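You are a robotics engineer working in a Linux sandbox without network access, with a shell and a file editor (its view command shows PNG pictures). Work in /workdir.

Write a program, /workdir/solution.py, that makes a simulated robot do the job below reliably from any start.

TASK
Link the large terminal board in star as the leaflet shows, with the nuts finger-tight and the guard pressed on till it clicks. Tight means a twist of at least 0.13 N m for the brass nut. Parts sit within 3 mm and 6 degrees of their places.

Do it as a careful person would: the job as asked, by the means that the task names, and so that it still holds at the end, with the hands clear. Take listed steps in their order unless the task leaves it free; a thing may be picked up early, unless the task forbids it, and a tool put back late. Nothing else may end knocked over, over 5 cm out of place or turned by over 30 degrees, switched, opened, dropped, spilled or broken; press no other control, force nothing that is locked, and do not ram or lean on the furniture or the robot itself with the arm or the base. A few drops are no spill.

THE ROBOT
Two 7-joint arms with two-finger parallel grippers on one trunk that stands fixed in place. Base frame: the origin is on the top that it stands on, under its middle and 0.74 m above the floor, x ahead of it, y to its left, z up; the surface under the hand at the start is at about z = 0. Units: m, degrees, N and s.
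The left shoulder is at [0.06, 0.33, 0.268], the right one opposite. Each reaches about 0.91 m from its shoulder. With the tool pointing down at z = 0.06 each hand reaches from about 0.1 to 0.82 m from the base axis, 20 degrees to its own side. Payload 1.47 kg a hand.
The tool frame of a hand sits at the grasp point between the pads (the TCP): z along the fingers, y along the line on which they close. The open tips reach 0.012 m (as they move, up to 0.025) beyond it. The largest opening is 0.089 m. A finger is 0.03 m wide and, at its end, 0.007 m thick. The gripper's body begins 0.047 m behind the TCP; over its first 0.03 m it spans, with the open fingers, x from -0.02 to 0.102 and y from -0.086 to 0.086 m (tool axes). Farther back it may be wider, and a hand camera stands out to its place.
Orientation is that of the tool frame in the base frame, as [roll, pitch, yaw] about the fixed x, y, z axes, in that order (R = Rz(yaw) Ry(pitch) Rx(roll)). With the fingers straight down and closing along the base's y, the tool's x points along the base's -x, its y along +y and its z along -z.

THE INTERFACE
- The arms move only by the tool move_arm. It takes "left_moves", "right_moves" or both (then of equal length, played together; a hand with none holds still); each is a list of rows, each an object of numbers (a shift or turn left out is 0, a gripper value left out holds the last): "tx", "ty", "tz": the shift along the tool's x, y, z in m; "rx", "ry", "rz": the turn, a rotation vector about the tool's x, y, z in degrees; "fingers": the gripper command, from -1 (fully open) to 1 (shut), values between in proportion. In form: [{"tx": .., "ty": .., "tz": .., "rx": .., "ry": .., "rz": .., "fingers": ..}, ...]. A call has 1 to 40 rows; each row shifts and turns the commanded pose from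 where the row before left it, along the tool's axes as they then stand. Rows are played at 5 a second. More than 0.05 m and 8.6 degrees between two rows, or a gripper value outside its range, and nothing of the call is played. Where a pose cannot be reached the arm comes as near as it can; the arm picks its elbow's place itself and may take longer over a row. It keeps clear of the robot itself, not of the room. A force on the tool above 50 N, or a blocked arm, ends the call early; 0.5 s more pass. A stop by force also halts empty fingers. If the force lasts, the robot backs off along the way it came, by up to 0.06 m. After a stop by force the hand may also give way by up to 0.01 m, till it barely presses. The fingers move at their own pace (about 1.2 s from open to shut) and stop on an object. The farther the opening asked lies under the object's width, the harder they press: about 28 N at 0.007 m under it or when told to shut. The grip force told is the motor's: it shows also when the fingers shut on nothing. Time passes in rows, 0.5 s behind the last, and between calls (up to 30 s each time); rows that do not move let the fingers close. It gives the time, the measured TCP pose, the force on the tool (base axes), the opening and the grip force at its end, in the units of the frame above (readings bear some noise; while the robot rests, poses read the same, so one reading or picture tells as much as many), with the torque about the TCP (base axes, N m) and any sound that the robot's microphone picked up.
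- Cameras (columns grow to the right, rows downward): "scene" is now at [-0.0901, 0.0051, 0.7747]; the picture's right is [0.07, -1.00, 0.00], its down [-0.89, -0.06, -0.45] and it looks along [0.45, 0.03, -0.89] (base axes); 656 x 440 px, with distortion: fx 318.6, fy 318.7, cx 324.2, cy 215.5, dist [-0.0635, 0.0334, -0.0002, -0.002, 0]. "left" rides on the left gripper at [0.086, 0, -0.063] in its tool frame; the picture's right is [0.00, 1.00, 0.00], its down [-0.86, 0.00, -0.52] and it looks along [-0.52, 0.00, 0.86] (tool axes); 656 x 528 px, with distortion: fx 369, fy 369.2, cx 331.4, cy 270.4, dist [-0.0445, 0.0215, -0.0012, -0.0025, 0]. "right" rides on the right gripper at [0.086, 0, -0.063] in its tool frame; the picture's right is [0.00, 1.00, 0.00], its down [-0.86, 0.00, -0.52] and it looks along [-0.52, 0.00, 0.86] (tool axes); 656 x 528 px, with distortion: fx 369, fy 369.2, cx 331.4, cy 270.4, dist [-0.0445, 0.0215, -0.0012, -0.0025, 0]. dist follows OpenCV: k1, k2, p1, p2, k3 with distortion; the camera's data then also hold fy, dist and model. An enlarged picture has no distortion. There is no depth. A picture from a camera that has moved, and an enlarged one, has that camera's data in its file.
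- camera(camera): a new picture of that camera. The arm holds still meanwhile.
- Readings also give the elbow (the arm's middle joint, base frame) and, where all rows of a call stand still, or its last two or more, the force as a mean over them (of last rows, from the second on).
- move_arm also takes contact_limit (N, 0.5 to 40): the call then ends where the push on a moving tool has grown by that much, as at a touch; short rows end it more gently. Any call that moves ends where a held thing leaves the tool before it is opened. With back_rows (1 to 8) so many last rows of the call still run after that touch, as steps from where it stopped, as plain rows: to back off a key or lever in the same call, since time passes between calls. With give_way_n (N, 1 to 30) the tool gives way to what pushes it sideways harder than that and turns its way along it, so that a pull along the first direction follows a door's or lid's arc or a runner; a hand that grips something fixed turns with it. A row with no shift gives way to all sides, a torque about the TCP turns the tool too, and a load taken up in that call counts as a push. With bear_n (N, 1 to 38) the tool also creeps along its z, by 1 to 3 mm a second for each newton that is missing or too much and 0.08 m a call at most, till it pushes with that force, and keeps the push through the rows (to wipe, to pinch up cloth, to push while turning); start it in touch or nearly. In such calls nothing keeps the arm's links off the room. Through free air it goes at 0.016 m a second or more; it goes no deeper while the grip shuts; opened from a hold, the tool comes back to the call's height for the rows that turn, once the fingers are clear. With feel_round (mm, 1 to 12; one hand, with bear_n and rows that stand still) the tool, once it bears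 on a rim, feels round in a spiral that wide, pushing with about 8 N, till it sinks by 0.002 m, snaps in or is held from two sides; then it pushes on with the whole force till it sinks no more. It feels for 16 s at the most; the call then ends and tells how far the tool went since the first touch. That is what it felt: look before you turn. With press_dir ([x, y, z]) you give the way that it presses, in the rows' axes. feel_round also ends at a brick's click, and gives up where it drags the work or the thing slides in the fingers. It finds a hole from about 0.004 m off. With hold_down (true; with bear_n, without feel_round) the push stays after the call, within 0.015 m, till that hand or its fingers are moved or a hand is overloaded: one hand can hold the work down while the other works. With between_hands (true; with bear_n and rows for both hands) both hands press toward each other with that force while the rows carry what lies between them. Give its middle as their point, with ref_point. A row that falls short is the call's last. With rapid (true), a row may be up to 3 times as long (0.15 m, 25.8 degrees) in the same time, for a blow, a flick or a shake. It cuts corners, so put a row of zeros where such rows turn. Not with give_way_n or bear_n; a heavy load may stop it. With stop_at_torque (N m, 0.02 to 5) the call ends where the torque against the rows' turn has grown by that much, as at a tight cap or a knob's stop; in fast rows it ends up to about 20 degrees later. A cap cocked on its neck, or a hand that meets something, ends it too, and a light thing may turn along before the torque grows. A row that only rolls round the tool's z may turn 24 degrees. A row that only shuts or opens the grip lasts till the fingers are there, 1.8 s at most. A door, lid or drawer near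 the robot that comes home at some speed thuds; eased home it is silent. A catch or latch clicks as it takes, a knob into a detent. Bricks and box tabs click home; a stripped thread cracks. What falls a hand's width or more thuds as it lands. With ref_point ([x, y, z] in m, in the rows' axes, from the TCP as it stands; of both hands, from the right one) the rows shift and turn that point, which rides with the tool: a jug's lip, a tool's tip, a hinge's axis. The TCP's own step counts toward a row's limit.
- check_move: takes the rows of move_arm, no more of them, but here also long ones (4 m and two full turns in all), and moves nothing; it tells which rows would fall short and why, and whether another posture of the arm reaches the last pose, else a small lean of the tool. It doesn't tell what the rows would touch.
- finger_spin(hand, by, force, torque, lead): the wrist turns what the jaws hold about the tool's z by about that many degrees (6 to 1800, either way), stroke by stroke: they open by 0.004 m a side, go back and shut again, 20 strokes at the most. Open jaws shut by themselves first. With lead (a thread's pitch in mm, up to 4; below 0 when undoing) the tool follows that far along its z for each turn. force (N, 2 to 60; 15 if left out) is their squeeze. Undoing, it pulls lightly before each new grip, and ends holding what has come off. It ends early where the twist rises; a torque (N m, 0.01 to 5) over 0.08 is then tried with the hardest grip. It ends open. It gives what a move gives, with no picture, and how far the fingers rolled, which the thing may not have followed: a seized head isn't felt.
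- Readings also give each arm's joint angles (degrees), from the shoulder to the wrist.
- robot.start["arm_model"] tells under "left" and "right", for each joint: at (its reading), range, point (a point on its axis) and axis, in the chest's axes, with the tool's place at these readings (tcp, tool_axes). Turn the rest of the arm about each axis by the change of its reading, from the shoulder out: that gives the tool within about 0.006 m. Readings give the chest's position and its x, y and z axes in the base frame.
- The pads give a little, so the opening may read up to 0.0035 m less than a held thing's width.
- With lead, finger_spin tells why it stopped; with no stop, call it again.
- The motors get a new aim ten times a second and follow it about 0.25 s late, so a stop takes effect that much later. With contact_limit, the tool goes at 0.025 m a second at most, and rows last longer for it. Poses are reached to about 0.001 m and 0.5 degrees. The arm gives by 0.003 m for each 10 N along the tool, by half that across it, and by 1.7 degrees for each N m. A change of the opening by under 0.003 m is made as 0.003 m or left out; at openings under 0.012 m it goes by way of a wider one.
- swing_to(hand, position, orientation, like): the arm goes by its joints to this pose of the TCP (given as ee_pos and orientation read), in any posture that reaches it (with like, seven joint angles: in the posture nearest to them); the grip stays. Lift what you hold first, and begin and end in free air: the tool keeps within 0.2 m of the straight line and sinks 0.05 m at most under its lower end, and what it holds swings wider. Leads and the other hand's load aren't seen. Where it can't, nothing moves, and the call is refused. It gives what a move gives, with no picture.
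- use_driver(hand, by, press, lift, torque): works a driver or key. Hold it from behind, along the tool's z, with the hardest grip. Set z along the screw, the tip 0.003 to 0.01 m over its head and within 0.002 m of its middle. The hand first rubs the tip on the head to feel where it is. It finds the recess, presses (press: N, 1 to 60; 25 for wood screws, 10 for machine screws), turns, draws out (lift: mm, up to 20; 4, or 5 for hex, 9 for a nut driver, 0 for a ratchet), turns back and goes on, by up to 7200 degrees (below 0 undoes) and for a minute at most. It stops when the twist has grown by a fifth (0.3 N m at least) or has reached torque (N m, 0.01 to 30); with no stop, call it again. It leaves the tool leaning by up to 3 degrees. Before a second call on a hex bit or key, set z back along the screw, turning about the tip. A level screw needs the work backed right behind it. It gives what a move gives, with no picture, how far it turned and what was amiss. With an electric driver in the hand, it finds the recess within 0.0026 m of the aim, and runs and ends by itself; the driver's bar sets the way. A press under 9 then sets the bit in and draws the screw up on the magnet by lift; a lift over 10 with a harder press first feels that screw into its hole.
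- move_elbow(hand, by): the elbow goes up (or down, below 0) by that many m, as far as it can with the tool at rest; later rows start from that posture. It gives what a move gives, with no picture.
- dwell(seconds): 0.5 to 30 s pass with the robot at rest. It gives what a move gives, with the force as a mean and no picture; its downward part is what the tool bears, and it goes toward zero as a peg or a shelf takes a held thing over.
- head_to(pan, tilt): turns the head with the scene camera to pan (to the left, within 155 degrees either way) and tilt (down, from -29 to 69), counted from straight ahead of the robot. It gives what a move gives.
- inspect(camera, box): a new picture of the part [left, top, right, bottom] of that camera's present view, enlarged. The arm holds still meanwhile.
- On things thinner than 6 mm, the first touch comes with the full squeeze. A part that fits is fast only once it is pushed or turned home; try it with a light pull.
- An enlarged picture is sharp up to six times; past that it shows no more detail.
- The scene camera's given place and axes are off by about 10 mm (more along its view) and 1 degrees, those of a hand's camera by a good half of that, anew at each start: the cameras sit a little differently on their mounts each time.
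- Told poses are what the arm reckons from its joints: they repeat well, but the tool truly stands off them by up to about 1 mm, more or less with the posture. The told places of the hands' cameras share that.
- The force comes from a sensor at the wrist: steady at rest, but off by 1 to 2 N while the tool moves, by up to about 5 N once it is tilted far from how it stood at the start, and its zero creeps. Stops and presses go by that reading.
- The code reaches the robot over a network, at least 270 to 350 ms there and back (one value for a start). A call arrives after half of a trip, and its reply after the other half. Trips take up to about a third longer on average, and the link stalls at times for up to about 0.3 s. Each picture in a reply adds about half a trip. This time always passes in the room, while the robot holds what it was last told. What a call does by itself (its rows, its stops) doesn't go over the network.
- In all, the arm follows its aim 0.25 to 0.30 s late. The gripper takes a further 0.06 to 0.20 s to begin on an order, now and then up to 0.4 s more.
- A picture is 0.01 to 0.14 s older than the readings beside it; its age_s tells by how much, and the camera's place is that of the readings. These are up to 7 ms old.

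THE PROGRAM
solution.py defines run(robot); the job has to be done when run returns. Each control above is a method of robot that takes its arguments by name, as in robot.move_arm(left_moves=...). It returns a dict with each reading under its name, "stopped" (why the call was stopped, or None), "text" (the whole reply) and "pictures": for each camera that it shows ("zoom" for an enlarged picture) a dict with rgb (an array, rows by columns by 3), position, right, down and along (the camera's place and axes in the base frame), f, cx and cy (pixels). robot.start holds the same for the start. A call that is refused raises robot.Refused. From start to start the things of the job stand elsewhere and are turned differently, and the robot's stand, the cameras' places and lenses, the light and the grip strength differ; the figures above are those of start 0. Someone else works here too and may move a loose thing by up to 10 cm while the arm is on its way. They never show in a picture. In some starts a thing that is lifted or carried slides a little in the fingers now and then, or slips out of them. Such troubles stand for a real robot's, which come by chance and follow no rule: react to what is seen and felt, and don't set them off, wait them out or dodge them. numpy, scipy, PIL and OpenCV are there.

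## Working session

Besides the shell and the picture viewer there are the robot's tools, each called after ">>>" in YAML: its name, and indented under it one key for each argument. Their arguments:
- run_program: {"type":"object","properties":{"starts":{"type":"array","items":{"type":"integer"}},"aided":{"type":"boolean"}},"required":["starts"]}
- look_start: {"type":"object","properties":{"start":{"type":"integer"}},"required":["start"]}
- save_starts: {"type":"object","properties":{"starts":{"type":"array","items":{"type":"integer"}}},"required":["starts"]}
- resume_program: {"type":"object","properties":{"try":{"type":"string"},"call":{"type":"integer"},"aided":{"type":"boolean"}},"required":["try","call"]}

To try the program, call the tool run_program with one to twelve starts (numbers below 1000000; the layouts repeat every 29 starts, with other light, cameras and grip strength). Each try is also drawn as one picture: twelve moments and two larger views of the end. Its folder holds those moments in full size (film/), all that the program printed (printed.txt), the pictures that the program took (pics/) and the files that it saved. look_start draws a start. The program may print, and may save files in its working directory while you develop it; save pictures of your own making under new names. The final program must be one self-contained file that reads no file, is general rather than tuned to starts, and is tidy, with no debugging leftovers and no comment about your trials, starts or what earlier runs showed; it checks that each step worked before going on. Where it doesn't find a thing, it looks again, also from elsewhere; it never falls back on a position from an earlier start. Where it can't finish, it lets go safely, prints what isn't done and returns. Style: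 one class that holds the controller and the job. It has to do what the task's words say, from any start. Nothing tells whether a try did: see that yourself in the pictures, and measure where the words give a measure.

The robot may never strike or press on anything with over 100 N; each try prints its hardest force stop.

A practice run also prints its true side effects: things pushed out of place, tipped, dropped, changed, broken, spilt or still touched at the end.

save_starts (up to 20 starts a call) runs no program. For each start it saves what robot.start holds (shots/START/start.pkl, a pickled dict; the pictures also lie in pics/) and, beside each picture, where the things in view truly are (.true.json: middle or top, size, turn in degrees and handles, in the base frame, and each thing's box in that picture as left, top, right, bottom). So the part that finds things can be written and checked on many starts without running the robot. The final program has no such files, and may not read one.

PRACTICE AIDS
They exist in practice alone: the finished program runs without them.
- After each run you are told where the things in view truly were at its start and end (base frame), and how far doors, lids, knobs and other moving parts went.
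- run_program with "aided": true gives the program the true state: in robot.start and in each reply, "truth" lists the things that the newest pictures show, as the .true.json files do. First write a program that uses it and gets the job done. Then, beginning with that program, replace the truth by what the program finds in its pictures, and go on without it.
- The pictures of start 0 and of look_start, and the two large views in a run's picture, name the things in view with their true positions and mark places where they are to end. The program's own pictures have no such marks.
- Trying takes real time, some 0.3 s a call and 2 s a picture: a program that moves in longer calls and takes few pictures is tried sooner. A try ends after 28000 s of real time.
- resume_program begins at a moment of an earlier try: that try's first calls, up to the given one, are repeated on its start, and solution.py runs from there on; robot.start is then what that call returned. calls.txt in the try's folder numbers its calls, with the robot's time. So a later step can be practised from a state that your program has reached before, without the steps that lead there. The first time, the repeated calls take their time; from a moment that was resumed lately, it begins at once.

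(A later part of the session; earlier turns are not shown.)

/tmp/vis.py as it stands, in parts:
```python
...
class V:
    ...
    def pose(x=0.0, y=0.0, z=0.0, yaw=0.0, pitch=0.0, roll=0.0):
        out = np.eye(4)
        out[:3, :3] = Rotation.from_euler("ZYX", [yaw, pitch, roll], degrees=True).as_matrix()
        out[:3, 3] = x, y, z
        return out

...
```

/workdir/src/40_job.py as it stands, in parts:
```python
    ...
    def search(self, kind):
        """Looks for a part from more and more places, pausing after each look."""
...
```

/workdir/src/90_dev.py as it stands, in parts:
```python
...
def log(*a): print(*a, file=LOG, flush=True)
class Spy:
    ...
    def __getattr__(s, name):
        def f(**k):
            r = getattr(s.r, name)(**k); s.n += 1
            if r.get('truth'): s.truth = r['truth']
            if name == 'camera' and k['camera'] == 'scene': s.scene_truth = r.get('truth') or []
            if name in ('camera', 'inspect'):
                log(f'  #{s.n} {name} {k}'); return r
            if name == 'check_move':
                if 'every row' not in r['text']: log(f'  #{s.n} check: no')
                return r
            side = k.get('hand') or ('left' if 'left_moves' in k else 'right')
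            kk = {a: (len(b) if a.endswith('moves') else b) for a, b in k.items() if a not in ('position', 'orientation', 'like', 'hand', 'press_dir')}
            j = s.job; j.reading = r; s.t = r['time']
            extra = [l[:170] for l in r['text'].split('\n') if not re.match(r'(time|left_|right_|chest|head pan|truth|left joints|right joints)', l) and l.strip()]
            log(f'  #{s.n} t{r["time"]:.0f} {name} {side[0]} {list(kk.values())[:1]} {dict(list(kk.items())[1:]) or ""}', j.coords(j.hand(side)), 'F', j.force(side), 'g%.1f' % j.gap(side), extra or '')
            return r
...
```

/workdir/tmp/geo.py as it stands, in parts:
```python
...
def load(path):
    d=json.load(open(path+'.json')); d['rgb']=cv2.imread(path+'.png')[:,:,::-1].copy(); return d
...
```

>>> run_program:
  starts: [9,13,25,27,2,16,8,14,22,28]
  aided: true

```text
start 9: the program ran to its end; ended at 813 s after 363 calls; force stops 0; side effects: none; picture: runs/013_start9/film.png
truly, at the start (base frame, m): star link middle [0.19, 0.21, 0.018], turned 0.0 degrees; phase barrier middle [0.145, -0.202, 0.03], turned -90.0 degrees; phase barrier middle [0.145, -0.258, 0.03], turned -90.0 degrees; brass nut middle [0.294, 0.277, 0.005], turned -85.0 degrees; brass nut middle [0.322, 0.164, 0.005], turned 100.0 degrees; brass nut middle [0.204, 0.318, 0.005], turned 70.0 degrees; finger guard middle [0.039, -0.151, 0.016], turned -152.0 degrees; leaflet middle [0.508, 0.113, 0.133], turned -89.0 degrees
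truly, at the end (base frame, m): star link middle [0.232, 0.0, 0.046], turned -90.0 degrees; phase barrier middle [0.145, -0.202, 0.03], turned -90.0 degrees; phase barrier middle [0.145, -0.258, 0.03], turned -90.0 degrees; brass nut middle [0.232, 0.0, 0.052], turned -134.0 degrees; brass nut middle [0.232, 0.045, 0.052], turned 105.0 degrees; brass nut middle [0.232, -0.045, 0.052], turned -17.0 degrees; finger guard middle [0.039, -0.151, 0.016], turned -152.0 degrees
Stopped: the barrier could not be picked up. Not done: barrier, barrier, guard
t 811.6 calls 363 []

start 13: the program ran to its end; ended at 52 s after 24 calls; force stops 1, the hardest at 133 N; side effects: none; picture: runs/013_start13/film.png
truly, at the start (base frame, m): star link middle [0.19, 0.26, 0.018], turned 0.0 degrees; phase barrier middle [0.145, -0.152, 0.03], turned -90.0 degrees; phase barrier middle [0.145, -0.208, 0.03], turned -90.0 degrees; brass nut middle [0.24, 0.184, 0.005], turned 65.0 degrees; brass nut middle [0.149, 0.184, 0.005], turned 62.0 degrees; finger guard middle [0.362, -0.178, 0.016], turned 0.0 degrees; leaflet middle [0.443, 0.096, 0.133], turned -99.0 degrees
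truly, at the end (base frame, m): star link middle [0.19, 0.26, 0.018], turned 0.0 degrees; phase barrier middle [0.145, -0.152, 0.03], turned -90.0 degrees; phase barrier middle [0.145, -0.208, 0.03], turned -90.0 degrees; brass nut middle [0.121, 0.429, 0.005], turned -73.0 degrees; brass nut middle [0.24, 0.184, 0.005], turned 65.0 degrees; brass nut middle [0.149, 0.184, 0.005], turned 62.0 degrees; finger guard middle [0.362, -0.178, 0.016], turned 0.0 degrees
Stopped: the right arm is held up. Not done: link, nut, nut, nut, barrier, barrier, guard
t 51.5 calls 24 []

start 25: the program ran to its end; ended at 856 s after 241 calls; force stops 0; side effects: none; picture: runs/013_start25/film.png
truly, at the start (base frame, m): star link middle [0.34, 0.21, 0.018], turned 0.0 degrees; phase barrier middle [0.295, -0.202, 0.03], turned -90.0 degrees; phase barrier middle [0.295, -0.258, 0.03], turned -90.0 degrees; brass nut middle [0.208, 0.212, 0.005], turned 115.0 degrees; brass nut middle [0.145, 0.263, 0.005], turned -146.0 degrees; brass nut middle [0.485, 0.283, 0.005], turned -96.0 degrees; finger guard middle [0.144, -0.09, 0.016], turned -17.0 degrees
truly, at the end (base frame, m): star link middle [0.383, 0.0, 0.046], turned -90.0 degrees; phase barrier middle [0.335, 0.023, 0.06], turned -90.0 degrees; phase barrier middle [0.335, -0.023, 0.06], turned -90.0 degrees; brass nut middle [0.382, 0.045, 0.052], turned 103.0 degrees; brass nut middle [0.382, -0.045, 0.052], turned 164.0 degrees; brass nut middle [0.382, 0.0, 0.052], turned -133.0 degrees; finger guard middle [0.382, 0.0, 0.052], turned 90.0 degrees
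t 855.9 calls 241 ['snap']

start 27: the program ran to its end; ended at 605 s after 492 calls; force stops 0; side effects: none; picture: runs/013_start27/film.png
truly, at the start (base frame, m): star link middle [0.29, 0.16, 0.018], turned 0.0 degrees; phase barrier middle [0.245, -0.252, 0.03], turned -90.0 degrees; phase barrier middle [0.245, -0.308, 0.03], turned -90.0 degrees; brass nut middle [0.43, 0.124, 0.005], turned 21.0 degrees; brass nut middle [0.217, 0.258, 0.005], turned -9.0 degrees; finger guard middle [0.296, -0.195, 0.016], turned -177.0 degrees; leaflet middle [0.629, 0.036, 0.133], turned -104.0 degrees
truly, at the end (base frame, m): star link middle [0.332, -0.05, 0.046], turned -90.0 degrees; phase barrier middle [0.245, -0.252, 0.03], turned -90.0 degrees; phase barrier middle [0.245, -0.308, 0.03], turned -90.0 degrees; brass nut middle [0.333, -0.005, 0.052], turned 46.0 degrees; brass nut middle [0.217, 0.258, 0.005], turned -9.0 degrees; brass nut middle [0.09, 0.03, 0.005], turned -11.0 degrees; finger guard middle [0.296, -0.195, 0.016], turned -177.0 degrees
Stopped: it found no way there; nothing moved. Not done: nut, nut, barrier, barrier, guard
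t 604.5 calls 491 []

start 2: the program ran to its end; ended at 993 s after 376 calls; force stops 0; side effects: none; picture: runs/013_start2/film.png
truly, at the start (base frame, m): star link middle [0.24, 0.11, 0.018], turned 0.0 degrees; phase barrier middle [0.195, -0.302, 0.03], turned -90.0 degrees; phase barrier middle [0.195, -0.358, 0.03], turned -90.0 degrees; brass nut middle [0.062, -0.057, 0.005], turned 81.0 degrees; brass nut middle [0.174, 0.051, 0.005], turned 59.0 degrees; brass nut middle [0.429, -0.019, 0.005], turned 13.0 degrees; finger guard middle [0.376, -0.329, 0.016], turned -10.0 degrees; leaflet middle [0.567, -0.147, 0.133], turned -88.0 degrees
truly, at the end (base frame, m): star link middle [0.283, -0.1, 0.046], turned -90.0 degrees; phase barrier middle [0.195, -0.302, 0.03], turned -90.0 degrees; phase barrier middle [0.235, -0.078, 0.06], turned -90.0 degrees; brass nut middle [0.282, -0.145, 0.052], turned 164.0 degrees; brass nut middle [0.282, -0.055, 0.052], turned 104.0 degrees; brass nut middle [0.282, -0.1, 0.052], turned 105.0 degrees; finger guard middle [0.376, -0.329, 0.016], turned -10.0 degrees; leaflet middle [0.567, -0.147, 0.133], turned -88.0 degrees
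Stopped: the barrier could not be picked up. Not done: barrier, guard
t 991.9 calls 376 []

start 16: the program ran to its end; ended at 855 s after 240 calls; force stops 0; side effects: none; picture: runs/013_start16/film.png
truly, at the start (base frame, m): star link middle [0.34, 0.06, 0.018], turned 0.0 degrees; phase barrier middle [0.295, -0.352, 0.03], turned -90.0 degrees; phase barrier middle [0.295, -0.408, 0.03], turned -90.0 degrees; brass nut middle [0.302, 0.114, 0.005], turned -166.0 degrees; brass nut middle [0.188, 0.09, 0.005], turned -164.0 degrees; brass nut middle [0.483, -0.117, 0.005], turned 30.0 degrees; finger guard middle [0.452, -0.361, 0.016], turned -167.0 degrees
truly, at the end (base frame, m): star link middle [0.383, -0.15, 0.046], turned -90.0 degrees; phase barrier middle [0.335, -0.127, 0.06], turned -90.0 degrees; phase barrier middle [0.335, -0.173, 0.06], turned -89.0 degrees; brass nut middle [0.382, -0.15, 0.052], turned -137.0 degrees; brass nut middle [0.382, -0.195, 0.052], turned 163.0 degrees; brass nut middle [0.382, -0.105, 0.052], turned -16.0 degrees; finger guard middle [0.382, -0.15, 0.052], turned -90.0 degrees
t 855.1 calls 240 ['snap']

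start 8: the program ran to its end; ended at 935 s after 258 calls; force stops 0; side effects: tb guard is still touched; picture: runs/013_start8/film.png
truly, at the start (base frame, m): star link middle [0.34, 0.162, 0.018], turned 1.0 degrees; phase barrier middle [0.295, -0.252, 0.03], turned -90.0 degrees; phase barrier middle [0.295, -0.308, 0.03], turned -90.0 degrees; brass nut middle [0.233, 0.039, 0.005], turned 88.0 degrees; brass nut middle [0.344, 0.287, 0.005], turned -90.0 degrees; brass nut middle [0.202, -0.038, 0.005], turned 117.0 degrees; finger guard middle [0.176, -0.279, 0.016], turned -175.0 degrees; leaflet middle [0.699, -0.029, 0.133], turned -90.0 degrees
truly, at the end (base frame, m): star link middle [0.383, -0.05, 0.046], turned -90.0 degrees; phase barrier middle [0.335, -0.027, 0.06], turned -90.0 degrees; phase barrier middle [0.335, -0.072, 0.06], turned -90.0 degrees; brass nut middle [0.382, -0.005, 0.052], turned 104.0 degrees; brass nut middle [0.383, -0.095, 0.052], turned -137.0 degrees; brass nut middle [0.382, -0.05, 0.052], turned 104.0 degrees; finger guard middle [0.383, -0.036, 0.092], turned -90.0 degrees; leaflet middle [0.699, -0.029, 0.133], turned -90.0 degrees
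Stopped: stuck. Not done: guard
t 934.8 calls 258 []

start 14: the program ran to its end; ended at 866 s after 253 calls; force stops 0; side effects: none; picture: runs/013_start14/film.png
truly, at the start (base frame, m): star link middle [0.34, 0.26, 0.018], turned 0.0 degrees; phase barrier middle [0.295, -0.152, 0.03], turned -90.0 degrees; phase barrier middle [0.295, -0.208, 0.03], turned -90.0 degrees; brass nut middle [0.495, 0.41, 0.005], turned 31.0 degrees; brass nut middle [0.464, 0.187, 0.005], turned -36.0 degrees; brass nut middle [0.334, 0.399, 0.005], turned 9.0 degrees; finger guard middle [0.53, 0.005, 0.016], turned 19.0 degrees; leaflet middle [0.722, 0.017, 0.133], turned -92.0 degrees
truly, at the end (base frame, m): star link middle [0.383, 0.05, 0.046], turned -90.0 degrees; phase barrier middle [0.312, -0.087, 0.009], turned -90.0 degrees; phase barrier middle [0.335, 0.072, 0.06], turned -90.0 degrees; brass nut middle [0.382, 0.005, 0.052], turned -17.0 degrees; brass nut middle [0.382, 0.095, 0.052], turned -151.0 degrees; brass nut middle [0.382, 0.05, 0.052], turned -131.0 degrees; finger guard middle [0.53, 0.005, 0.016], turned 19.0 degrees
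lost barrier [ 333.8   72.5  122.6 -179.7   -0.1    0.4]
Stopped: no barrier is to be seen. Not done: barrier, guard
t 864.5 calls 253 ['thud']

start 22: the program ran to its end; ended at 860 s after 238 calls; force stops 0; side effects: none; picture: runs/013_start22/film.png
truly, at the start (base frame, m): star link middle [0.34, 0.06, 0.018], turned 0.0 degrees; phase barrier middle [0.295, -0.352, 0.03], turned -90.0 degrees; phase barrier middle [0.295, -0.408, 0.03], turned -90.0 degrees; brass nut middle [0.263, 0.128, 0.005], turned 150.0 degrees; brass nut middle [0.346, 0.112, 0.005], turned 128.0 degrees; brass nut middle [0.174, -0.07, 0.005], turned 4.0 degrees; finger guard middle [0.357, -0.52, 0.016], turned -6.0 degrees; leaflet middle [0.641, -0.084, 0.133], turned -74.0 degrees
truly, at the end (base frame, m): star link middle [0.383, -0.15, 0.046], turned -90.0 degrees; phase barrier middle [0.335, -0.127, 0.06], turned -90.0 degrees; phase barrier middle [0.335, -0.173, 0.06], turned -90.0 degrees; brass nut middle [0.382, -0.195, 0.052], turned 102.0 degrees; brass nut middle [0.382, -0.15, 0.052], turned 164.0 degrees; brass nut middle [0.382, -0.105, 0.052], turned 43.0 degrees; finger guard middle [0.382, -0.15, 0.052], turned 90.0 degrees
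t 860.2 calls 238 ['snap']

start 28: the program ran to its end; ended at 833 s after 334 calls; force stops 0; side effects: none; picture: runs/013_start28/film.png
truly, at the start (base frame, m): star link middle [0.19, 0.21, 0.018], turned 0.0 degrees; phase barrier middle [0.145, -0.202, 0.03], turned -90.0 degrees; phase barrier middle [0.145, -0.258, 0.03], turned -90.0 degrees; brass nut middle [0.269, 0.141, 0.005], turned -132.0 degrees; brass nut middle [0.195, 0.143, 0.005], turned 90.0 degrees; brass nut middle [0.232, 0.264, 0.005], turned -104.0 degrees; finger guard middle [0.297, -0.279, 0.016], turned -154.0 degrees; leaflet middle [0.547, 0.081, 0.133], turned -86.0 degrees
truly, at the end (base frame, m): star link middle [0.233, 0.0, 0.046], turned -90.0 degrees; phase barrier middle [0.145, -0.202, 0.03], turned -90.0 degrees; phase barrier middle [0.145, -0.258, 0.03], turned -90.0 degrees; brass nut middle [0.232, 0.0, 0.052], turned 48.0 degrees; brass nut middle [0.232, 0.045, 0.052], turned -98.0 degrees; brass nut middle [0.232, -0.045, 0.052], turned -116.0 degrees; finger guard middle [0.297, -0.279, 0.016], turned -154.0 degrees
Stopped: the barrier could not be picked up. Not done: barrier, barrier, guard
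t 832.1 calls 334 []
```

```bash
cd /workdir; cut -c1-300 runs/013_start13/log.txt | tail -22; cat runs/013_start13/calls.txt | tail -5; ls runs/013_start13/film
```

```text
  #2 t2 move_arm l [1]  [336.1 170.3 359.3   0.    0.   -0. ] F [-0.1  0.1  0. ] g88.8 
  #3 t6 swing_to l []  [ 158.9  728.   359.8 -104.     0.2    0.1] F [-0.2  0.   0.1] g88.8 
  #4 t8 move_arm r [3]  [ 431.8 -166.   360.8   -0.    -0.1   -0. ] F [0.1 0.1 0. ] g88.8 
  #5 t9 move_arm r [3]  [ 352.6 -201.   359.3   -6.4    0.1    0.3] F [ 0.  -0.1 -0.1] g88.8 
  #6 t13 swing_to r []  [ 158.7 -727.9  359.5  103.9    0.1    0.2] F [0. 0. 0.] g88.8 
  #7 camera {'camera': 'scene'}
< find_furniture = None board [216.  40.   0.   0.   0.   0.] mount  (2.2s)
  #8 t20 swing_to l []  [340.5 199.5 359.8 155.2   0.1  -0.1] F [-0.4  0.2  0.1] g88.8 
  #10 t26 move_arm l [20]  [214.9  39.4 165.2  18.    0.    0. ] F [ 0.2 -0.1 -0.3] g88.8 
  #11 camera {'camera': 'left'}
  #13 t31 move_arm l [15]  [217.   40.4 165.8 118.4   0.    0.2] F [-0.1 -0.1  0.1] g88.8 
  #14 camera {'camera': 'left'}
  #16 t36 move_arm l [15]  [ 215.7   39.7  164.9 -141.7    0.    -0.1] F [-0.3  0.2  0. ] g88.8 
  #17 camera {'camera': 'left'}
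  #19 t40 move_arm l [10]  [190.3  80.2 124.8 157.4   0.    0. ] F [-0.1  0.1 -0.1] g88.8 
  #20 camera {'camera': 'left'}
< fit_views = True  (0.5s)
< calibrate = None board [210.   50.9  -0.    0.1   0.    0. ] mount [ 1.6 -4.  -5.9  0.   0.2  0.4] (0.7s)
  #21 t43 move_arm l [7]  [189.9  80.5 360.3 157.5   0.2   0.1] F [-0.1  0.3 -0.1] g88.8 
  #22 t44 move_arm l [1]  [189.9  80.4 359.9 157.5   0.   -0. ] F [ 0.   0.1 -0.1] g88.8 
  #23 t48 swing_to l []  [ 158.6  727.7  360.1 -103.9    0.1   -0.2] F [-0.1  0.2  0.1] g88.8 
  #24 t52 swing_to r []  [ 477.2 -343.5  302.6 -176.    -7.4   -2.1] F [ 1.4 10.6 -2.2] g88.8 ['stops so far: 1, the hardest at 133 N', 'stopped (right hand): the force on the tool passed its limit at 133 N (the readings are from after the stop); the commanded pose is now the measured one']
20 39.8 s camera
21 42.9 s move_arm
22 44.0 s move_arm
23 48.4 s swing_to
24 51.5 s swing_to
00_0s.png
01_6s.png
02_13s.png
03_14s.png
04_20s.png
05_26s.png
06_26s.png
07_31s.png
08_36s.png
09_43s.png
10_48s.png
11_52s.png
```

View /workdir/runs/013_start13/film.png

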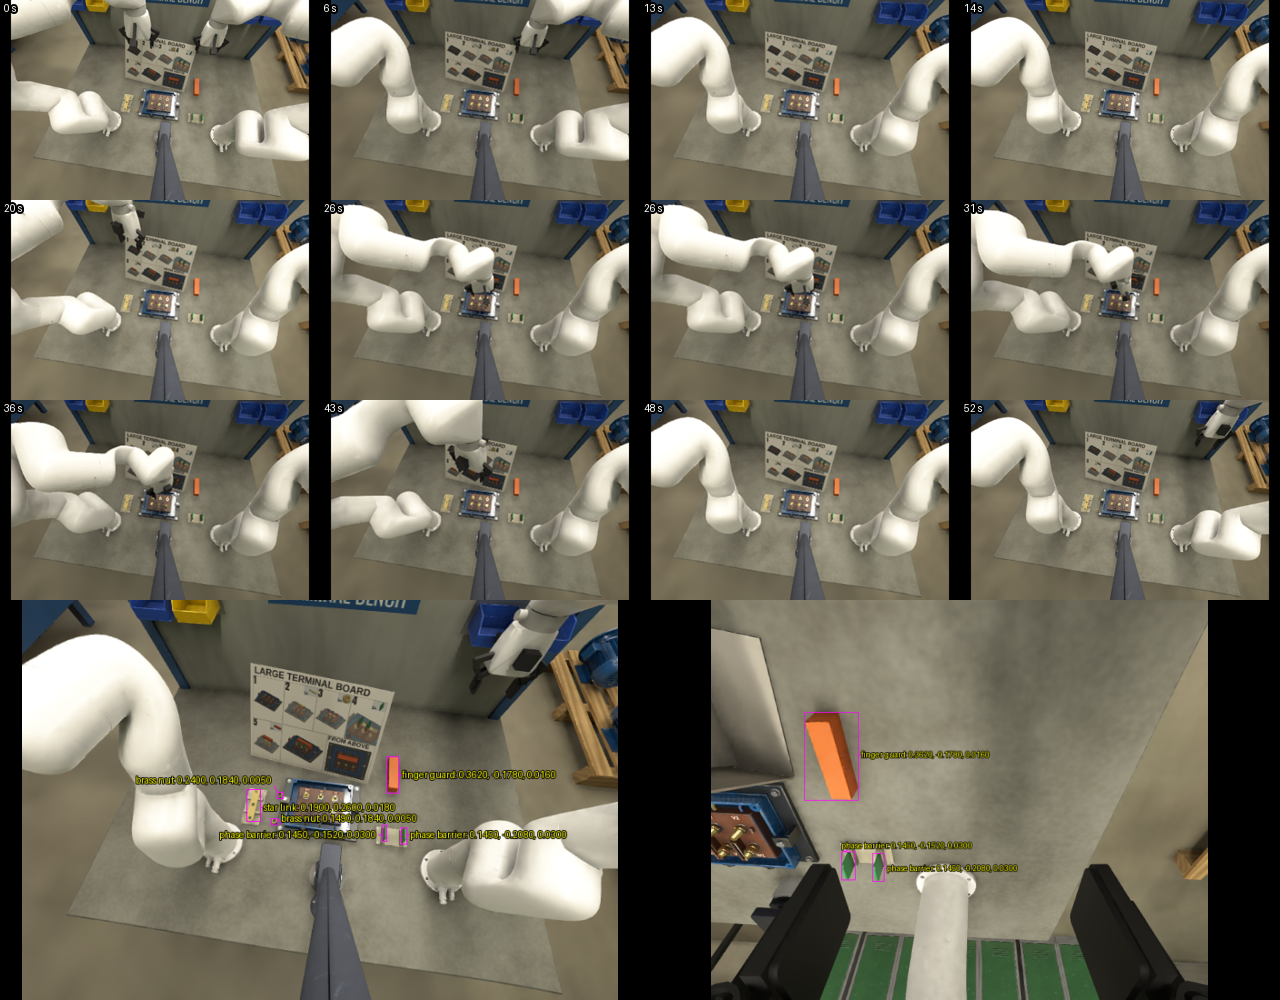

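```bash
cd /workdir && cat tmp/kin.py; python3 - <<'E'
import pickle
d=pickle.load(open('/workdir/shots/0/start.pkl','rb'))
for s in('left','right'):
    print(s); 
    m=d['arm_model'][s]
    for k,v in m.items(): print(' ',k,v)
E
```

```text
import pickle,numpy as np
from scipy.spatial.transform import Rotation as Rot
from scipy.optimize import least_squares
np.set_printoptions(precision=0,suppress=True,linewidth=200)
M=pickle.load(open('/workdir/shots/0/start.pkl','rb'))['arm_model']
def fk(s,q):
    m=M[s];T=np.eye(4);pts=[]
    for a,p,ax,qq in zip(m['at'],m['point'],m['axis'],q):
        ax=np.array(ax)/np.linalg.norm(ax);R=Rot.from_rotvec(ax*np.radians(qq-a)).as_matrix();A=np.eye(4);A[:3,:3]=R;A[:3,3]=p-R@p
        pts.append(T[:3,:3]@p+T[:3,3]+[0,0,.268]);T=T@A
    return T[:3,:3]@m['tcp']+T[:3,3]+[0,0,.268],T[:3,:3]@np.array(m['tool_axes']).T,pts
def ik(s,p,yaw,q1,q0):
    R=Rot.from_euler('z',yaw,degrees=True).as_matrix()@np.diag([-1,1,-1])
    def f(q):
        a,b,_=fk(s,q);return np.r_[(a-p)*1000,Rot.from_matrix(b@R.T).as_rotvec(degrees=True),q[0]-q1]
    r=least_squares(f,q0);return r.x,r.cost,fk(s,r.x)[2][3]*1000
if __name__=='__main__':
    for p,yaw in [((.25,.68,.36),240),((.35,.62,.36),225),((.1,.75,.36),265),((.2,.75,.36),250)]:
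        for q1 in (60,90,120):
            print(p,q1,*ik('left',np.array(p),yaw,q1,[q1,-10,-q1-50,110,0,75,0]))
    print(ik('right',np.array((.2,-.75,.36)),-250,90,[90,-10,-140,110,0,75,0]))
    for s in ('left','right'):
        print(s,ik(s,np.array((.33,.2*(1 if s=='left' else -1),.36)),155*(1 if s=='left' else -1),25,[25,-20,0,110,0,75,0]))
    Z=np.array([[*pickle.load(open(f'/workdir/shots/{i}/start.pkl','rb'))[s+'_ee_pos']] for i in range(40) for s in('left','right')])*1000
    print(Z.min(0),Z.max(0), abs(Z[:,1]).min())
    print(np.array([pickle.load(open(f'/workdir/shots/{i}/start.pkl','rb'))['head pan, tilt'] for i in range(29)]).T)
    print(np.array([pickle.load(open(f'/workdir/shots/{i}/start.pkl','rb'))['arm_model']['left']['point'][0] for i in range(10)]).T*1000)
left
  at [48.16, -15.43, -9.83, 111.65, -2.64, 83.58, -140.99]
  range [[-175.0, 175.0], [-116.0, 118.0], [-175.0, 175.0], [-3.0, 181.0], [-175.0, 175.0], [-95.0, 178.0], [-175.0, 175.0]]
  point [[0.06, 0.33, 0.0], [0.06, 0.33, 0.0], [0.008, 0.3881, 0.2825], [0.0479, 0.3569, 0.2962], [0.3215, 0.1401, 0.3348], [0.3215, 0.1401, 0.3348], [0.3806, 0.0924, 0.2378]]
  axis [[0.0, 0.0, -1.0], [0.7451, 0.667, 0.0], [0.1775, -0.1983, -0.9639], [0.6244, 0.7798, -0.0454], [-0.7725, 0.625, 0.112], [0.629, 0.7774, 0.0003], [-0.0001, -0.0003, 1.0]]
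  slides [False, False, False, False, False, False, False]
  tcp [0.3806, 0.0924, 0.088]
  tool_axes [[-1.0, -0.0005, -0.0001], [-0.0005, 1.0, 0.0003], [0.0001, 0.0003, -1.0]]
right
  at [60.0, -26.8, -22.32, 122.44, -10.0, 82.67, -139.0]
  range [[-175.0, 175.0], [-116.0, 118.0], [-175.0, 175.0], [-3.0, 181.0], [-175.0, 175.0], [-95.0, 178.0], [-175.0, 175.0]]
  point [[0.06, -0.33, 0.0], [0.06, -0.33, 0.0], [-0.006, -0.4444, 0.2616], [0.0329, -0.4168, 0.2835], [0.3048, -0.197, 0.3158], [0.3048, -0.197, 0.3158], [0.3622, -0.147, 0.2188]]
  axis [[0.0, 0.0, 1.0], [-0.8661, 0.4999, 0.0], [-0.2254, -0.3905, 0.8926], [-0.6316, 0.7561, 0.1712], [0.7469, 0.6527, -0.1268], [-0.6581, 0.7529, -0.001], [0.0013, -0.0002, -1.0]]
  slides [False, False, False, False, False, False, False]
  tcp [0.3624, -0.147, 0.069]
  tool_axes [[-1.0, -0.0028, -0.0013], [-0.0028, 1.0, -0.0003], [0.0013, -0.0002, -1.0]]
```

```bash
cd /workdir && cat > tmp/lg.py <<'E'
import sys,re
# usage: lg.py run pattern [n lines] [occurrence]
L=open(f'/workdir/runs/{sys.argv[1]}/log.txt').read().split('\n')
idx=[i for i,l in enumerate(L) if re.search(sys.argv[2],l)]
n=int(sys.argv[3]) if len(sys.argv)>3 else 30; k=int(sys.argv[4]) if len(sys.argv)>4 else 0
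out=[];no=0
for l in L[idx[k]:]:
    if 'check: no' in l: no+=1; continue
    if no: out.append(f'  (no x{no})'); no=0
    if 'inspect {' in l: continue
    l=re.sub(r'stopped in row \d+ \(\w+ hand\): the force on the tool changed.*','TOUCH',l); l=re.sub(r'; the commanded pose.*','',l); l=re.sub(r'\s+',' ',l).replace('move_arm ','').replace("'contact_limit': ",'').replace("camera {'camera': ","pic ")
    out.append(l[:260])
print('\n'.join(out[:n]))
E
python3 tmp/lg.py 013_start9 '> fit barrier' 22; echo; python3 tmp/lg.py 013_start2 '> fit barrier' 16 1; echo; python3 tmp/lg.py 013_start27 '> fit nut' 14 1;  tail -8 runs/013_start27/log.txt | cut -c1-250
```

```text
> fit barrier [-25. 22.5 60. 0. 0. 0. ]
> pick barrier
 #156 t698 l [6] [233. -45.2 360.1 -16.2 -0.5 0.3] F [-0.4 -0.1 0.4] g88.3 
 #157 t699 l [3] [192.5 39.5 360.4 -16.1 -0.1 -0.2] F [-0.3 0.1 0.9] g88.3 
 #158 t704 swing_to l [] [ 159.1 727.8 360. -103.9 0.1 0.1] F [-0.5 -0.1 0.7] g88.3 
 #159 t708 swing_to r [] [ 340.5 -199. 359.6 -154.8 -0.1 -0.1] F [0.3 0.3 0.3] g88.8 
< plan_grasp barrier = [ 151.6 -203.1 66. -180. -15. 0. ] (0.2s)
 #161 t711 r [11] [ 151.7 -203.2 140.1 179.8 -14.9 0.2] F [0.1 0.4 0.3] g88.8 
 #162 pic 'right'}
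< match barrier = [0.81, [ 144.5 -258.5 30. 0. 0. 0. ]] err [-0.5 -0.5 0. ] yaw 0.0 tilt 0 (0.2s)
  (no x4)
< plan_grasp barrier = [ 159. -258.4 66. -180. -15. 0. ] (0.2s)
 #169 t716 r [4] [ 159.8 -258.4 141.8 179.8 -14.9 0. ] F [0.3 0. 0.7] g88.8 
 #170 pic 'right'}
< match barrier = [0.95, [ 144.2 -202.2 30. -0. 0. 0. ]] err [-0.8 -0.2 0. ] yaw -0.0 tilt 0 (0.2s)
< plan_grasp barrier = [ 150.6 -202.2 66. 180. -15. 0. ] (0.2s)
 #173 t720 r [4] [ 150. -201.4 141.1 -179.6 -14.8 -0.3] F [0.1 0.5 0.4] g88.8 
 #174 pic 'right'}
< match barrier = [0.79, [ 144.6 -258.5 30. 0.1 0. 0. ]] err [-0.4 -0.5 0. ] yaw 0.1 tilt 0 (0.2s)
  (no x24)
< plan_grasp barrier = [ 164.3 -258.5 67.1 -179.9 -28. 0. ] (0.7s)
 #201 t732 r [4] [ 164.3 -259. 142.1 179.6 -28.4 0.1] F [0. 0.7 0.3] g88.8 

> fit barrier [-25. -22.5 60. 0. 0. 0. ]
> pick barrier
> survey
 #235 t772 r [6] [ 234. -78.1 359.4 -179.9 0.4 -0.1] F [-0.3 -0.5 -0.6] g88.4 
 #236 t773 r [1] [ 233.9 -77.9 360.4 -179.9 -0.1 -0.2] F [-0.1 -0.6 -0.2] g88.4 
 #237 t778 swing_to r [] [ 158.9 -728.6 360.4 104.2 0. -0.1] F [ 0. -0.4 -0.4] g88.4 
 #238 pic 'scene'}
< match guard = [0.79, [ 375.8 -328.5 15.5 169.8 0. 0. ]] err [-0.2 0.5 -0.5] yaw -0.2 tilt 0 (0.2s)
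< match barrier = [0.92, [ 195.4 -302. 30. -0. 0. 0. ]] err [ 0.4 -0. 0. ] yaw -0.0 tilt 0 (0.2s)
< survey = None mount [-1.7 1.5 5. -0.5 0.5 0.3] TRUTH [('link', [0.283, -0.1, 0.046], -90.0, 0), ('barrier', [0.195, -0.302, 0.03], -90.0, 0), ('barrier', [0.235, -0.078, 0.06], -90.0, 0), ('nut', [0.282, -0.145, 0.052], 164.0, 0), ('nut', [0.282, -0.055, 0.0
 #242 t784 swing_to r [] [ 340.7 -199.2 360.4 -155.3 0. -0.3] F [ 0.1 -0.4 -0.1] g88.4 
< plan_grasp barrier = [ 201.9 -302. 66. 180. -15. 0. ] (0.1s)
 #244 t788 r [10] [ 202.8 -304.6 140.5 -179.7 -14.9 0.2] F [-0.2 -0.6 0.1] g88.4 
 #245 pic 'right'}
< match barrier = [0.29, [-107.1 -217.8 30. 75.4 0. 0. ]] err [-302.1 84.2 0. ] yaw 75.4 tilt 0 (0.2s)
< match barrier = [0.40, [-116. -434.2 30. 16.6 0. 0. ]] err [-311. -132.2 0. ] yaw 16.6 tilt 0 (0.2s)

> fit nut [22.5 0. 52. 0. 0. 0. ]
> pick nut
  (no x56)
 #169 t357 l [6] [332.4 -4.9 359.5 -13.7 -0.4 -0.3] F [ 0.1 -0.1 -0.1] g88.8 
 #170 t359 l [4] [261.8 82.5 359.8 -13.7 -0.1 0. ] F [0. 0. 0.1] g88.8 
 #171 t364 swing_to l [] [ 158.9 727.8 359.7 -103.9 0. 0.1] F [-0.2 0. 0. ] g88.8 
 #172 t369 swing_to r [] [ 341.1 -199.2 360. -155. -0.2 0.1] F [-0.4 0.4 0.5] g88.8 
< plan_grasp nut = [ 216.3 259.4 27. -128.5 0. 0. ] (3.1s)
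 #174 t374 r [18] [ 216.6 260.7 103. -128.4 0.3 -0.1] F [-0.5 0.2 -0.1] g88.8 
 #175 pic 'right'}
< match nut = [0.91, [216.2 257.9 5. 51.4 0. 0. ]] err [-0.8 -0.1 0. ] yaw 0.4 tilt 0 (0.2s)
 #177 t378 r [8] [ 217.7 261.1 359.3 -128.5 0.3 -0.2] F [ 0.2 -0.2 -0.2] g88.8 
 #178 t379 r [9] [ 215.9 259.2 359.7 -128.5 0.3 -0.1] F [-0.5 0.4 0.2] g88.8 ['right hand out of reach, approached as far as the arm can: row 1 (row 1: the arm would meet the other arm; short by 0.03 m and 0.0 degrees)']
 #179 t384 swing_to r [] [ 158.4 -728.2 360.3 103.8 -0.2 -0.2] F [-0.1 0.3 -0.1] g88.8 
  #484 check: no
  #485 check: no
  #486 check: no
  #487 check: no
  #488 check: no
  #489 t599 move_arm l [8]  [225.5 259.9 360.8 171.3   0.3  -0.2] F [-0.4 -0.2  0.2] g88.8 
  #490 t600 move_arm l [3]  [299.8 228.4 359.1 171.2  -0.1   0.2] F [-0.7 -0.2  0. ] g88.8 
  #491 t604 swing_to l []  [ 158.5  728.   360.4 -103.9    0.     0. ] F [-0.5 -0.4  0. ] g88.8 
```

```bash
cd /workdir && python3 tmp/lg.py 013_start8 '> carry guard' 24; python3 tmp/lg.py 013_start14 '> fit barrier' 18 0 | tail -8;  python3 tmp/lg.py 013_start14 '> fit barrier' 32 1 | tail -22; grep -h "find_hold" runs/013_*/log.txt | sed -E 's/ +/ /g' | cut -c12-170
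```

```text
> carry guard [ -0.4 0.1 -26.5 -0.3 15. 0.2] [22.5 0. 51.5 90. 0. 0. ]
 #241 t864 r [15] [384.4 -41.7 159.7 -89. -15.5 -1. ] F [ 0.7 0.4 -0.3] g30.8 
 #242 t867 r [2] {5} [384. -43. 135.1 -89.2 -15.5 -0.5] F [ 0.5 0.4 -0.5] g30.4 ["TOUCH
< carry = [ 22.5 0. 51.5 -90. 0. 0. ] (0.0s)
> insert guard [ -0.4 0.1 -26.5 -0.3 15. 0.2] [ 22.5 0. 51.5 -90. 0. 0. ]
 #243 pic 'right'}
< fix_board = None board [361.1 -49.8 -0.5 0. 0. 0. ] mount [ 4.9 -1.5 3.5 0.6 0.2 -0.4] (0.0s)
< find_hold guard = [ -0.4 0. -26.5 -0. 15. 0. ] was [ -0.4 0.1 -26.5 -0.3 15. 0.2] err [ 0.9 -5.7 8.5] yaw -0.3 tilt 44 (0.7s)
 #244 t870 r [2] {8} [384.6 -41.6 134. -90. -14.7 0.1] F [1.3 1.5 0.1] g30.4 ["TOUCH
 #245 t887 r [10] {'bear_n': 14, 'feel_round': 3} [384.8 -35.6 128.9 -86.2 -16.4 0.1] F [0.5 4.8 8.5] g30.4 ['the right tool went since the first touch: [0.0011, 0.0048, -0.0035]']
 #246 t888 r [1] [387.2 -34.8 126.4 -91. -13.8 0.9] F [ 5.3 13.2 19. ] g30.8 
 #247 pic 'right'}
< fix_board = None board [360.9 -49.6 -0.6 -0. 0. 0. ] mount [ 4.9 -1.5 3.5 0.6 0.2 -0.4] (0.0s)
< find_hold guard = [ -0.4 0. -26.5 0. 15. 0. ] was [ -0.4 0. -26.5 -0. 15. 0. ] err [ 0.5 -3.8 7.6] yaw -0.8 tilt 33 (0.8s)
 #248 t891 r [2] {8} [384.7 -37.8 127.2 -89.5 -13.5 0.8] F [ 0.7 0.6 -0.6] g30.4 ["TOUCH
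 #249 t903 r [10] {'bear_n': 14, 'feel_round': 3} [384.7 -29.1 116.3 -89.7 -19. -0.4] F [1.7 2.5 7.4] g30.4 ['the right tool went since the first touch: [-0.0008, 0.0074, -0.0079]']
 #250 t904 r [1] [383.4 -34.6 121. -89.5 -13.5 0.7] F [ 3.1 12.4 8.9] g30.4 
 #251 pic 'right'}
< fix_board = None board [361.1 -49.9 -0.6 -0.1 0. 0. ] mount [ 4.9 -1.5 3.5 0.6 0.2 -0.4] (0.0s)
< find_hold guard = [ -0.4 0. -26.5 0. 15. 0. ] was [ -0.4 0. -26.5 0. 15. 0. ] err [ 0.8 -5.4 5.1] yaw -0.3 tilt 29 (0.9s)
 #252 t907 r [2] {8} [383.8 -38.4 124. -89.7 -14. 0. ] F [0.5 1.6 0.8] g30.4 ["TOUCH
 #253 t919 r [10] {'bear_n': 14, 'feel_round': 3} [389. -31.2 117.4 -89.6 -18.6 -0.3] F [2.1 9.3 6.9] g30.4 ['the right tool went since the first touch: [0.0044, 0.0065, -0.0058]']
 #254 t920 r [1] [386.8 -37.8 122.8 -89.4 -13.5 0.9] F [ 6.5 16.2 10.2] g30.4 
 #255 pic 'right'}
< plan_grasp barrier = [ 295. -150.9 63. -179.7 0. 0. ] (0.3s)
 #156 t717 r [1] [ 295. -151.2 137.9 -179.7 0.1 -0.3] F [ 0.1 0.7 -0.4] g16.5 
 #157 t720 r [3] {8} [ 294.7 -151. 82.5 -179.6 -0.1 -0.2] F [ 0.7 0.2 -0.8] g16.5 
 #158 t722 r [4] {8} [ 294.9 -150.7 63.9 -179.7 -0.1 0.3] F [ 0.1 0.5 -0.4] g16.5 
 #159 t724 r [1] [ 294.8 -150.8 63.7 -179.7 -0.1 0.3] F [ 0.1 0.6 -0.6] g4.0 
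 #160 t725 r [1] {25} [ 294.9 -150.8 83.4 -179.7 0. 0.3] F [ 0.1 0.5 -0.7] g4.0 
< pick = [ -0.2 0. -33.9 -0. 0.1 -0.3] (1.0s)
> carry barrier [ -0.2 0. -33.9 -0. 0.1 -0.3] [-25. 22.5 60. 0. 0. 0. ]
 #209 t805 swing_to l [] [341.1 198.9 359.9 155. 0.1 -0.1] F [ 0.1 -0.2 0.5] g88.9 
 #211 t808 l [7] [299.6 50.8 280.1 130.8 -0.1 0.2] F [0.1 0.2 0.3] g88.4 
 #212 pic 'left'}
< match barrier = [0.15, [317.6 -70.6 30. 163.7 0. 0. ]] err [ 5.6 16.4 21. ] yaw -16.3 tilt 74 (0.2s)
 #215 t812 l [10] [ 300. 52.5 280.1 -169.2 -0.1 0.2] F [0.2 0.3 0.8] g88.9 
 #216 pic 'left'}
< match barrier = [0.18, [315. -71.6 30. 127.5 0. 0. ]] err [ 3. 15.4 21. ] yaw -52.5 tilt 74 (0.2s)
 #219 t816 l [10] [ 300. 50.8 279.8 -109.7 0.1 -0.1] F [-0.2 0.2 0.5] g88.9 
 #220 pic 'left'}
< match barrier = [0.29, [313.4 -67.2 30. 151.5 0. 0. ]] err [ 1.4 19.8 21. ] yaw -28.5 tilt 74 (0.2s)
 #223 t824 l [25] [299.7 50.9 279.8 71. -0.1 -0.4] F [-0.3 0.8 0.6] g88.9 
 #224 pic 'left'}
< match barrier = [0.16, [307.3 -75.9 30. 33.2 0. 0. ]] err [-4.7 11.1 21. ] yaw 33.2 tilt 74 (0.2s)
 #227 t828 l [10] [299.8 51. 279.9 10.6 0.1 0.4] F [0. 0.3 0.8] g88.4 
 #228 pic 'left'}
< match barrier = [0.22, [307.4 -74.5 30. 58.6 0. 0. ]] err [-4.6 12.5 21. ] yaw 58.6 tilt 74 (0.2s)
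 #230 t831 l [3] [299.6 51.2 360.5 10.7 0. 0.3] F [-0.3 -0.1 0.6] g88.4 
 #231 t832 l [2] [269.2 87.6 359.4 10.7 0.1 -0.2] F [-0.1 0.3 0.7] g88.4 
 #232 t836 swing_to l [] [ 158.9 727.4 360.4 -104.1 0.2 -0.2] F [0.3 0.6 0.9] g88.9 
 #233 t840 swing_to r [] [ 340.5 -199.2 360.5 -155. 0.1 0.1] F [ 0.2 0.7 -0.6] g88.9 
 #235 t844 r [10] [ 299.9 51.8 279.8 -122.1 -0.2 -0.1] F [-0.1 0.8 -0.8] g88.9 
 #236 pic 'right'}
 link = [ -0.3 0.8 -19.4 0.2 -0. -0.2] was [ 0.6 0.5 -20.1 0. -0.1 0.2] err [-0.6 -0.6 0.3] yaw -0.1 tilt 1 (1.1s)
 nut = [ 8.1 0.8 -21.7 -0. 0.4 0.4] was [ 8.4 0.3 -22.2 0.1 0.2 0.5] err [-0.9 0.8 0. ] yaw 0.3 tilt 0 (0.8s)
 nut = [ 0.1 0.6 -22.4 0. 0.4 -0.1] was [ 0. -0.1 -22.1 0. -0.2 0.1] err [-1.5 0.2 -0.3] yaw 0.0 tilt 1 (0.9s)
 nut = [ 0.8 0.3 -22.1 0.3 -0. 0.1] was [ 0.3 0.4 -22. 0.3 -0.1 0.1] err [-1.3 0.5 -0.9] yaw 0.2 tilt 0 (1.0s)
 barrier = [ 0.6 -0.8 -32.9 0.8 -0.5 -0.1] was [ 0.4 0.6 -33. -0. -0.1 0. ] err [-0.1 1. -0.4] yaw 1.1 tilt 0 (0.5s)
 link = [ 0.7 -0.2 -21. 0.1 0.1 0.1] was [ 0.4 0.2 -20.7 0.2 0.2 0. ] err [ 0.2 -0.1 -0.1] yaw -0.2 tilt 0 (1.1s)
 nut = [ 0.3 -0.2 -22.7 -0.3 0.1 0. ] was [ -0.2 0.1 -22.3 -0.3 -0.2 0.1] err [-0.1 0.7 -0.1] yaw -1.0 tilt 0 (0.9s)
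 nut = [ -6.9 -0.6 -22.8 0.2 0.5 0. ] was [ -7.6 0.2 -22.7 -0.2 0. -0. ] err [-0.9 1. 0. ] yaw -0.4 tilt 0 (0.9s)
 nut = [ 0.5 -0.2 -23. 0.1 0.3 0.3] was [ -0.4 0.1 -22.4 0.2 0.1 0.2] err [-0.5 1.3 -0.2] yaw 0.1 tilt 0 (0.8s)
 barrier = [ 0.2 0.7 -32.6 -0.7 0. -0.1] was [ -0.5 0.3 -32.5 -0. 0.4 0.2] err [-0.2 -0. -0. ] yaw -0.4 tilt 0 (0.5s)
 barrier = [ 0.7 0.6 -33.6 -0.8 -0.4 -0.2] was [ 0.2 -0.5 -33.7 -0.4 0. -0. ] err [ 0.2 0. -0.2] yaw -1.2 tilt 0 (0.5s)
 guard = [ -0.2 0.7 -23. -0.2 -0.4 -0. ] was [ -0.5 -0. -22.8 -0.1 -0.1 0. ] err [ 0.5 0.1 -0.2] yaw 0.0 tilt 0 (0.8s)
 link = [ -0.8 -0. -20.7 0. 0.7 0. ] was [ -0.1 -0. -20.1 -0.4 0.4 -0.3] err [ 0.1 -0.2 0.5] yaw 0.2 tilt 0 (1.1s)
 nut = [ -8.4 0. -21.9 0. 0.6 -0.2] was [ -8. -0.2 -22.1 -0.2 0.1 0.2] err [-0.3 -0.2 -0.3] yaw 0.2 tilt 1 (0.8s)
 nut = [ 0.3 -0.2 -22.3 -0. 0.4 -0.1] was [ -0.1 0.6 -21.8 0.1 0.2 -0.2] err [-0.4 0.7 -0.4] yaw 0.2 tilt 0 (1.0s)
 nut = [ -0.8 -0.2 -22.6 -0.6 0.3 -0. ] was [ 0.2 -0.7 -22.7 -0.2 0.1 -0. ] err [ 0.3 0.1 -0.6] yaw -0.8 tilt 0 (0.9s)
 barrier = [ -1.5 0.1 -36.3 0.2 14.8 0.3] was [ -2.4 -0.1 -36.3 -0.4 15.3 0.2] err [-2.2 -0.2 -0.3] yaw -0.3 tilt 0 (0.5s)
 link = [ -0.8 0.3 -20.7 0. 0.1 0.5] was [ -0.3 -0.2 -20.7 0.4 -0.1 0.3] err [-0.3 -1.1 -0.1] yaw 0.0 tilt 0 (0.8s)
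 nut = [ 0. 0.7 -21.8 -0.2 0.7 0.2] was [ 0.2 -0.1 -22.2 0.2 0.3 0. ] err [-0.7 -0.9 -0.4] yaw 0.5 tilt 0 (0.9s)
 nut = [ -7.2 0.5 -22.9 0.5 0.5 0.6] was [ -7.6 0.3 -22.5 -0.1 0.1 0.4] err [-0.2 -0.6 -0.3] yaw 0.5 tilt 0 (1.0s)
 nut = [ 1.1 0.5 -22.1 -0. -0.1 -0.1] was [ 0.8 0. -22. -0.2 0.1 -0. ] err [-0.7 -0.5 -0.2] yaw -0.1 tilt 0 (0.9s)
 barrier = [ 0.7 -0.1 -33.2 0.2 -0.5 -0.4] was [ 0.2 -0.6 -33. -0. -0. -0.4] err [-1.6 0. -0.4] yaw 0.3 tilt 0 (0.5s)
 barrier = [ 0.6 0.2 -33.5 1.6 -0.9 -0.2] was [ 0.3 0.1 -33. -0. -0.4 0.3] err [-1.1 -0.8 -0.4] yaw 1.1 tilt 0 (0.6s)
 guard = [ -0.9 -0.2 -22.3 0.8 -0. 0. ] was [ 0.3 0.1 -23. 0. -0.2 -0. ] err [0.3 0.2 0.3] yaw 0.9 tilt 0 (0.8s)
 link = [ 0.2 0.3 -20.8 -0.3 0.2 0.4] was [ 0.4 -0.1 -21.2 -0.2 0. -0. ] err [-0.7 -0.5 0.6] yaw -0.2 tilt 0 (1.2s)
 nut = [ 0.6 0.1 -23.2 -0.4 0.3 -0.2] was [ 0.2 0.3 -22.8 -0. 0. -0. ] err [-1.1 -0.1 -0.9] yaw -0.7 tilt 0 (0.9s)
 nut = [ 1. 0.3 -23.8 -0.2 0.2 -0.1] was [ 0.6 0.2 -23.2 -0. -0. -0.2] err [-1.6 -0.3 -1.4] yaw -0.6 tilt 0 (0.9s)
 nut = [ -7.4 0.3 -24.2 -0.3 15.1 0.1] was [ -7.7 -0.5 -23.8 0. 14.9 0. ] err [-1.7 0.3 -1. ] yaw -0.7 tilt 0 (0.8s)
 barrier = [ 0.2 -0. -33.4 -1.9 -0.4 0.3] was [ 0. -0.4 -33.6 0.4 0. -0.3] err [-0.3 0.5 -0. ] yaw -1.7 tilt 0 (0.5s)
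 barrier = [ 0.3 0.1 -33.3 -1.1 -0.1 0. ] was [ 0.5 -0.4 -33.2 -0.2 0.2 -0.2] err [-0.3 0.4 0.2] yaw -0.9 tilt 0 (0.5s)
 guard = [ 0.8 0.5 -22.5 -0.2 -0.2 -0. ] was [ -0.5 0.1 -23. 0. 0. -0.1] err [0.7 0.4 0.2] yaw -0.1 tilt 0 (0.8s)
 link = [ -0.9 0.1 -20.3 -0.3 0.2 -0.1] was [ -0.5 -0.2 -20.6 0.1 0. 0. ] err [-0.4 -0.8 0.1] yaw -0.3 tilt 0 (1.2s)
 nut = [ 0.5 0.4 -21.7 -0.4 0.3 -0. ] was [ 0.3 0.1 -22. -0.3 0. 0. ] err [-0.2 -0.6 -0. ] yaw -0.1 tilt 0 (0.8s)
 link = [ 1.1 -0.4 -20.9 0.2 0.3 0.4] was [ 0.7 0.2 -21.6 -0.2 0. -0. ] err [ 0.9 -0. -0.1] yaw -0.3 tilt 0 (1.2s)
 nut = [ 8.8 0.1 -21.5 -0.2 0.3 0.1] was [ 7.5 -0.2 -21.5 0.1 0.1 0. ] err [-0.3 0.7 -0.6] yaw -0.2 tilt 0 (0.9s)
 nut = [ 8.4 -0.2 -22. 0. -0. 0.1] was [ 7.5 -0.5 -21.9 0.1 -0. 0.1] err [-0.3 1.2 -0.2] yaw -0.1 tilt 0 (1.1s)
 nut = [ -8.1 -0.4 -22.4 0.4 -0. 0.5] was [ -8.3 0.8 -21.6 0. -0.1 0.2] err [ 0.6 0.9 -0.4] yaw 0.5 tilt 0 (1.0s)
 link = [ 0.7 0. -20.7 0.1 -0.5 -0.2] was [ 0.4 -0.1 -21. 0. -0.4 -0.3] err [-0.3 0.4 -0.2] yaw 0.2 tilt 0 (1.4s)
 nut = [ 0.1 -0.3 -22.2 -0.3 0.1 0.2] was [ 0. 0.4 -22.6 -0.2 -0.1 0.3] err [-0.6 1.4 -0.2] yaw 0.2 tilt 0 (1.0s)
 nut = [ 1.2 -0.1 -22.3 0.2 0.1 0.4] was [ 0.3 0.2 -22.4 0.5 0.4 0.1] err [-0.5 1.4 -0.2] yaw 0.0 tilt 0 (1.0s)
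 nut = [ 1.8 -0.6 -21.5 -0.5 -0.2 -0. ] was [ 0.3 -0.3 -21.6 0.2 -0.1 -0.2] err [-0.8 1.1 0.4] yaw -0.5 tilt 0 (1.0s)
 barrier = [ 0.1 0.3 -32.8 0.9 -0.6 -0. ] was [ -0.1 -0.2 -32.7 -0.2 -0.3 -0.2] err [ 1.2 0.5 -0.1] yaw 1.2 tilt 1 (0.5s)
 barrier = [ -1.3 0.4 -30.7 0.6 -1.3 0.1] was [ 0. 0.1 -33.5 0.1 0.1 -0.4] err [3.1 0.5 1.9] yaw 0.2 tilt 1 (0.5s)
 barrier = [ -1.2 0.6 -32. 0.7 -1.6 0. ] was [ -1.3 0.4 -30.7 0.6 -1.3 0.1] err [1.9 0.5 1.7] yaw 1.1 tilt 1 (0.5s)
 guard = [ -0.4 0. -26.5 -0. 15. 0. ] was [ -0.4 0.1 -26.5 -0.3 15. 0.2] err [ 0.9 -5.7 8.5] yaw -0.3 tilt 44 (0.7s)
 guard = [ -0.4 0. -26.5 0. 15. 0. ] was [ -0.4 0. -26.5 -0. 15. 0. ] err [ 0.5 -3.8 7.6] yaw -0.8 tilt 33 (0.8s)
 guard = [ -0.4 0. -26.5 0. 15. 0. ] was [ -0.4 0. -26.5 0. 15. 0. ] err [ 0.8 -5.4 5.1] yaw -0.3 tilt 29 (0.9s)
 guard = [ -0.4 0. -26.5 0. 15. -0. ] was [ -0.4 0. -26.5 0. 15. 0. ] err [ 0.3 -6.6 3.9] yaw -1.2 tilt 32 (0.8s)
 link = [ -0.2 -0.3 -20.1 -0. -0.1 0.5] was [ -0.3 -0.5 -20. 0.3 -0.2 0.2] err [ 0.9 -0.8 -0.1] yaw -0.1 tilt 0 (1.1s)
 nut = [ 0.3 0.2 -22.2 -0.2 0.2 0.1] was [ -0.6 -0.1 -21.2 -0.2 0.4 0.2] err [-0.2 0.7 -0.6] yaw -0.0 tilt 0 (0.9s)
 nut = [ 0.6 0. -22.6 -0.1 -0. 0.1] was [ -0.1 -0.3 -22.3 -0.2 -0.1 0. ] err [ 0.1 0.1 -0.2] yaw -0.0 tilt 0 (0.9s)
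 nut = [ -6.6 -0. -23.5 0. 14.8 0. ] was [ -7.1 0.5 -23.4 0.3 14.7 -0. ] err [0.4 0.2 0.4] yaw -0.1 tilt 0 (1.0s)
```

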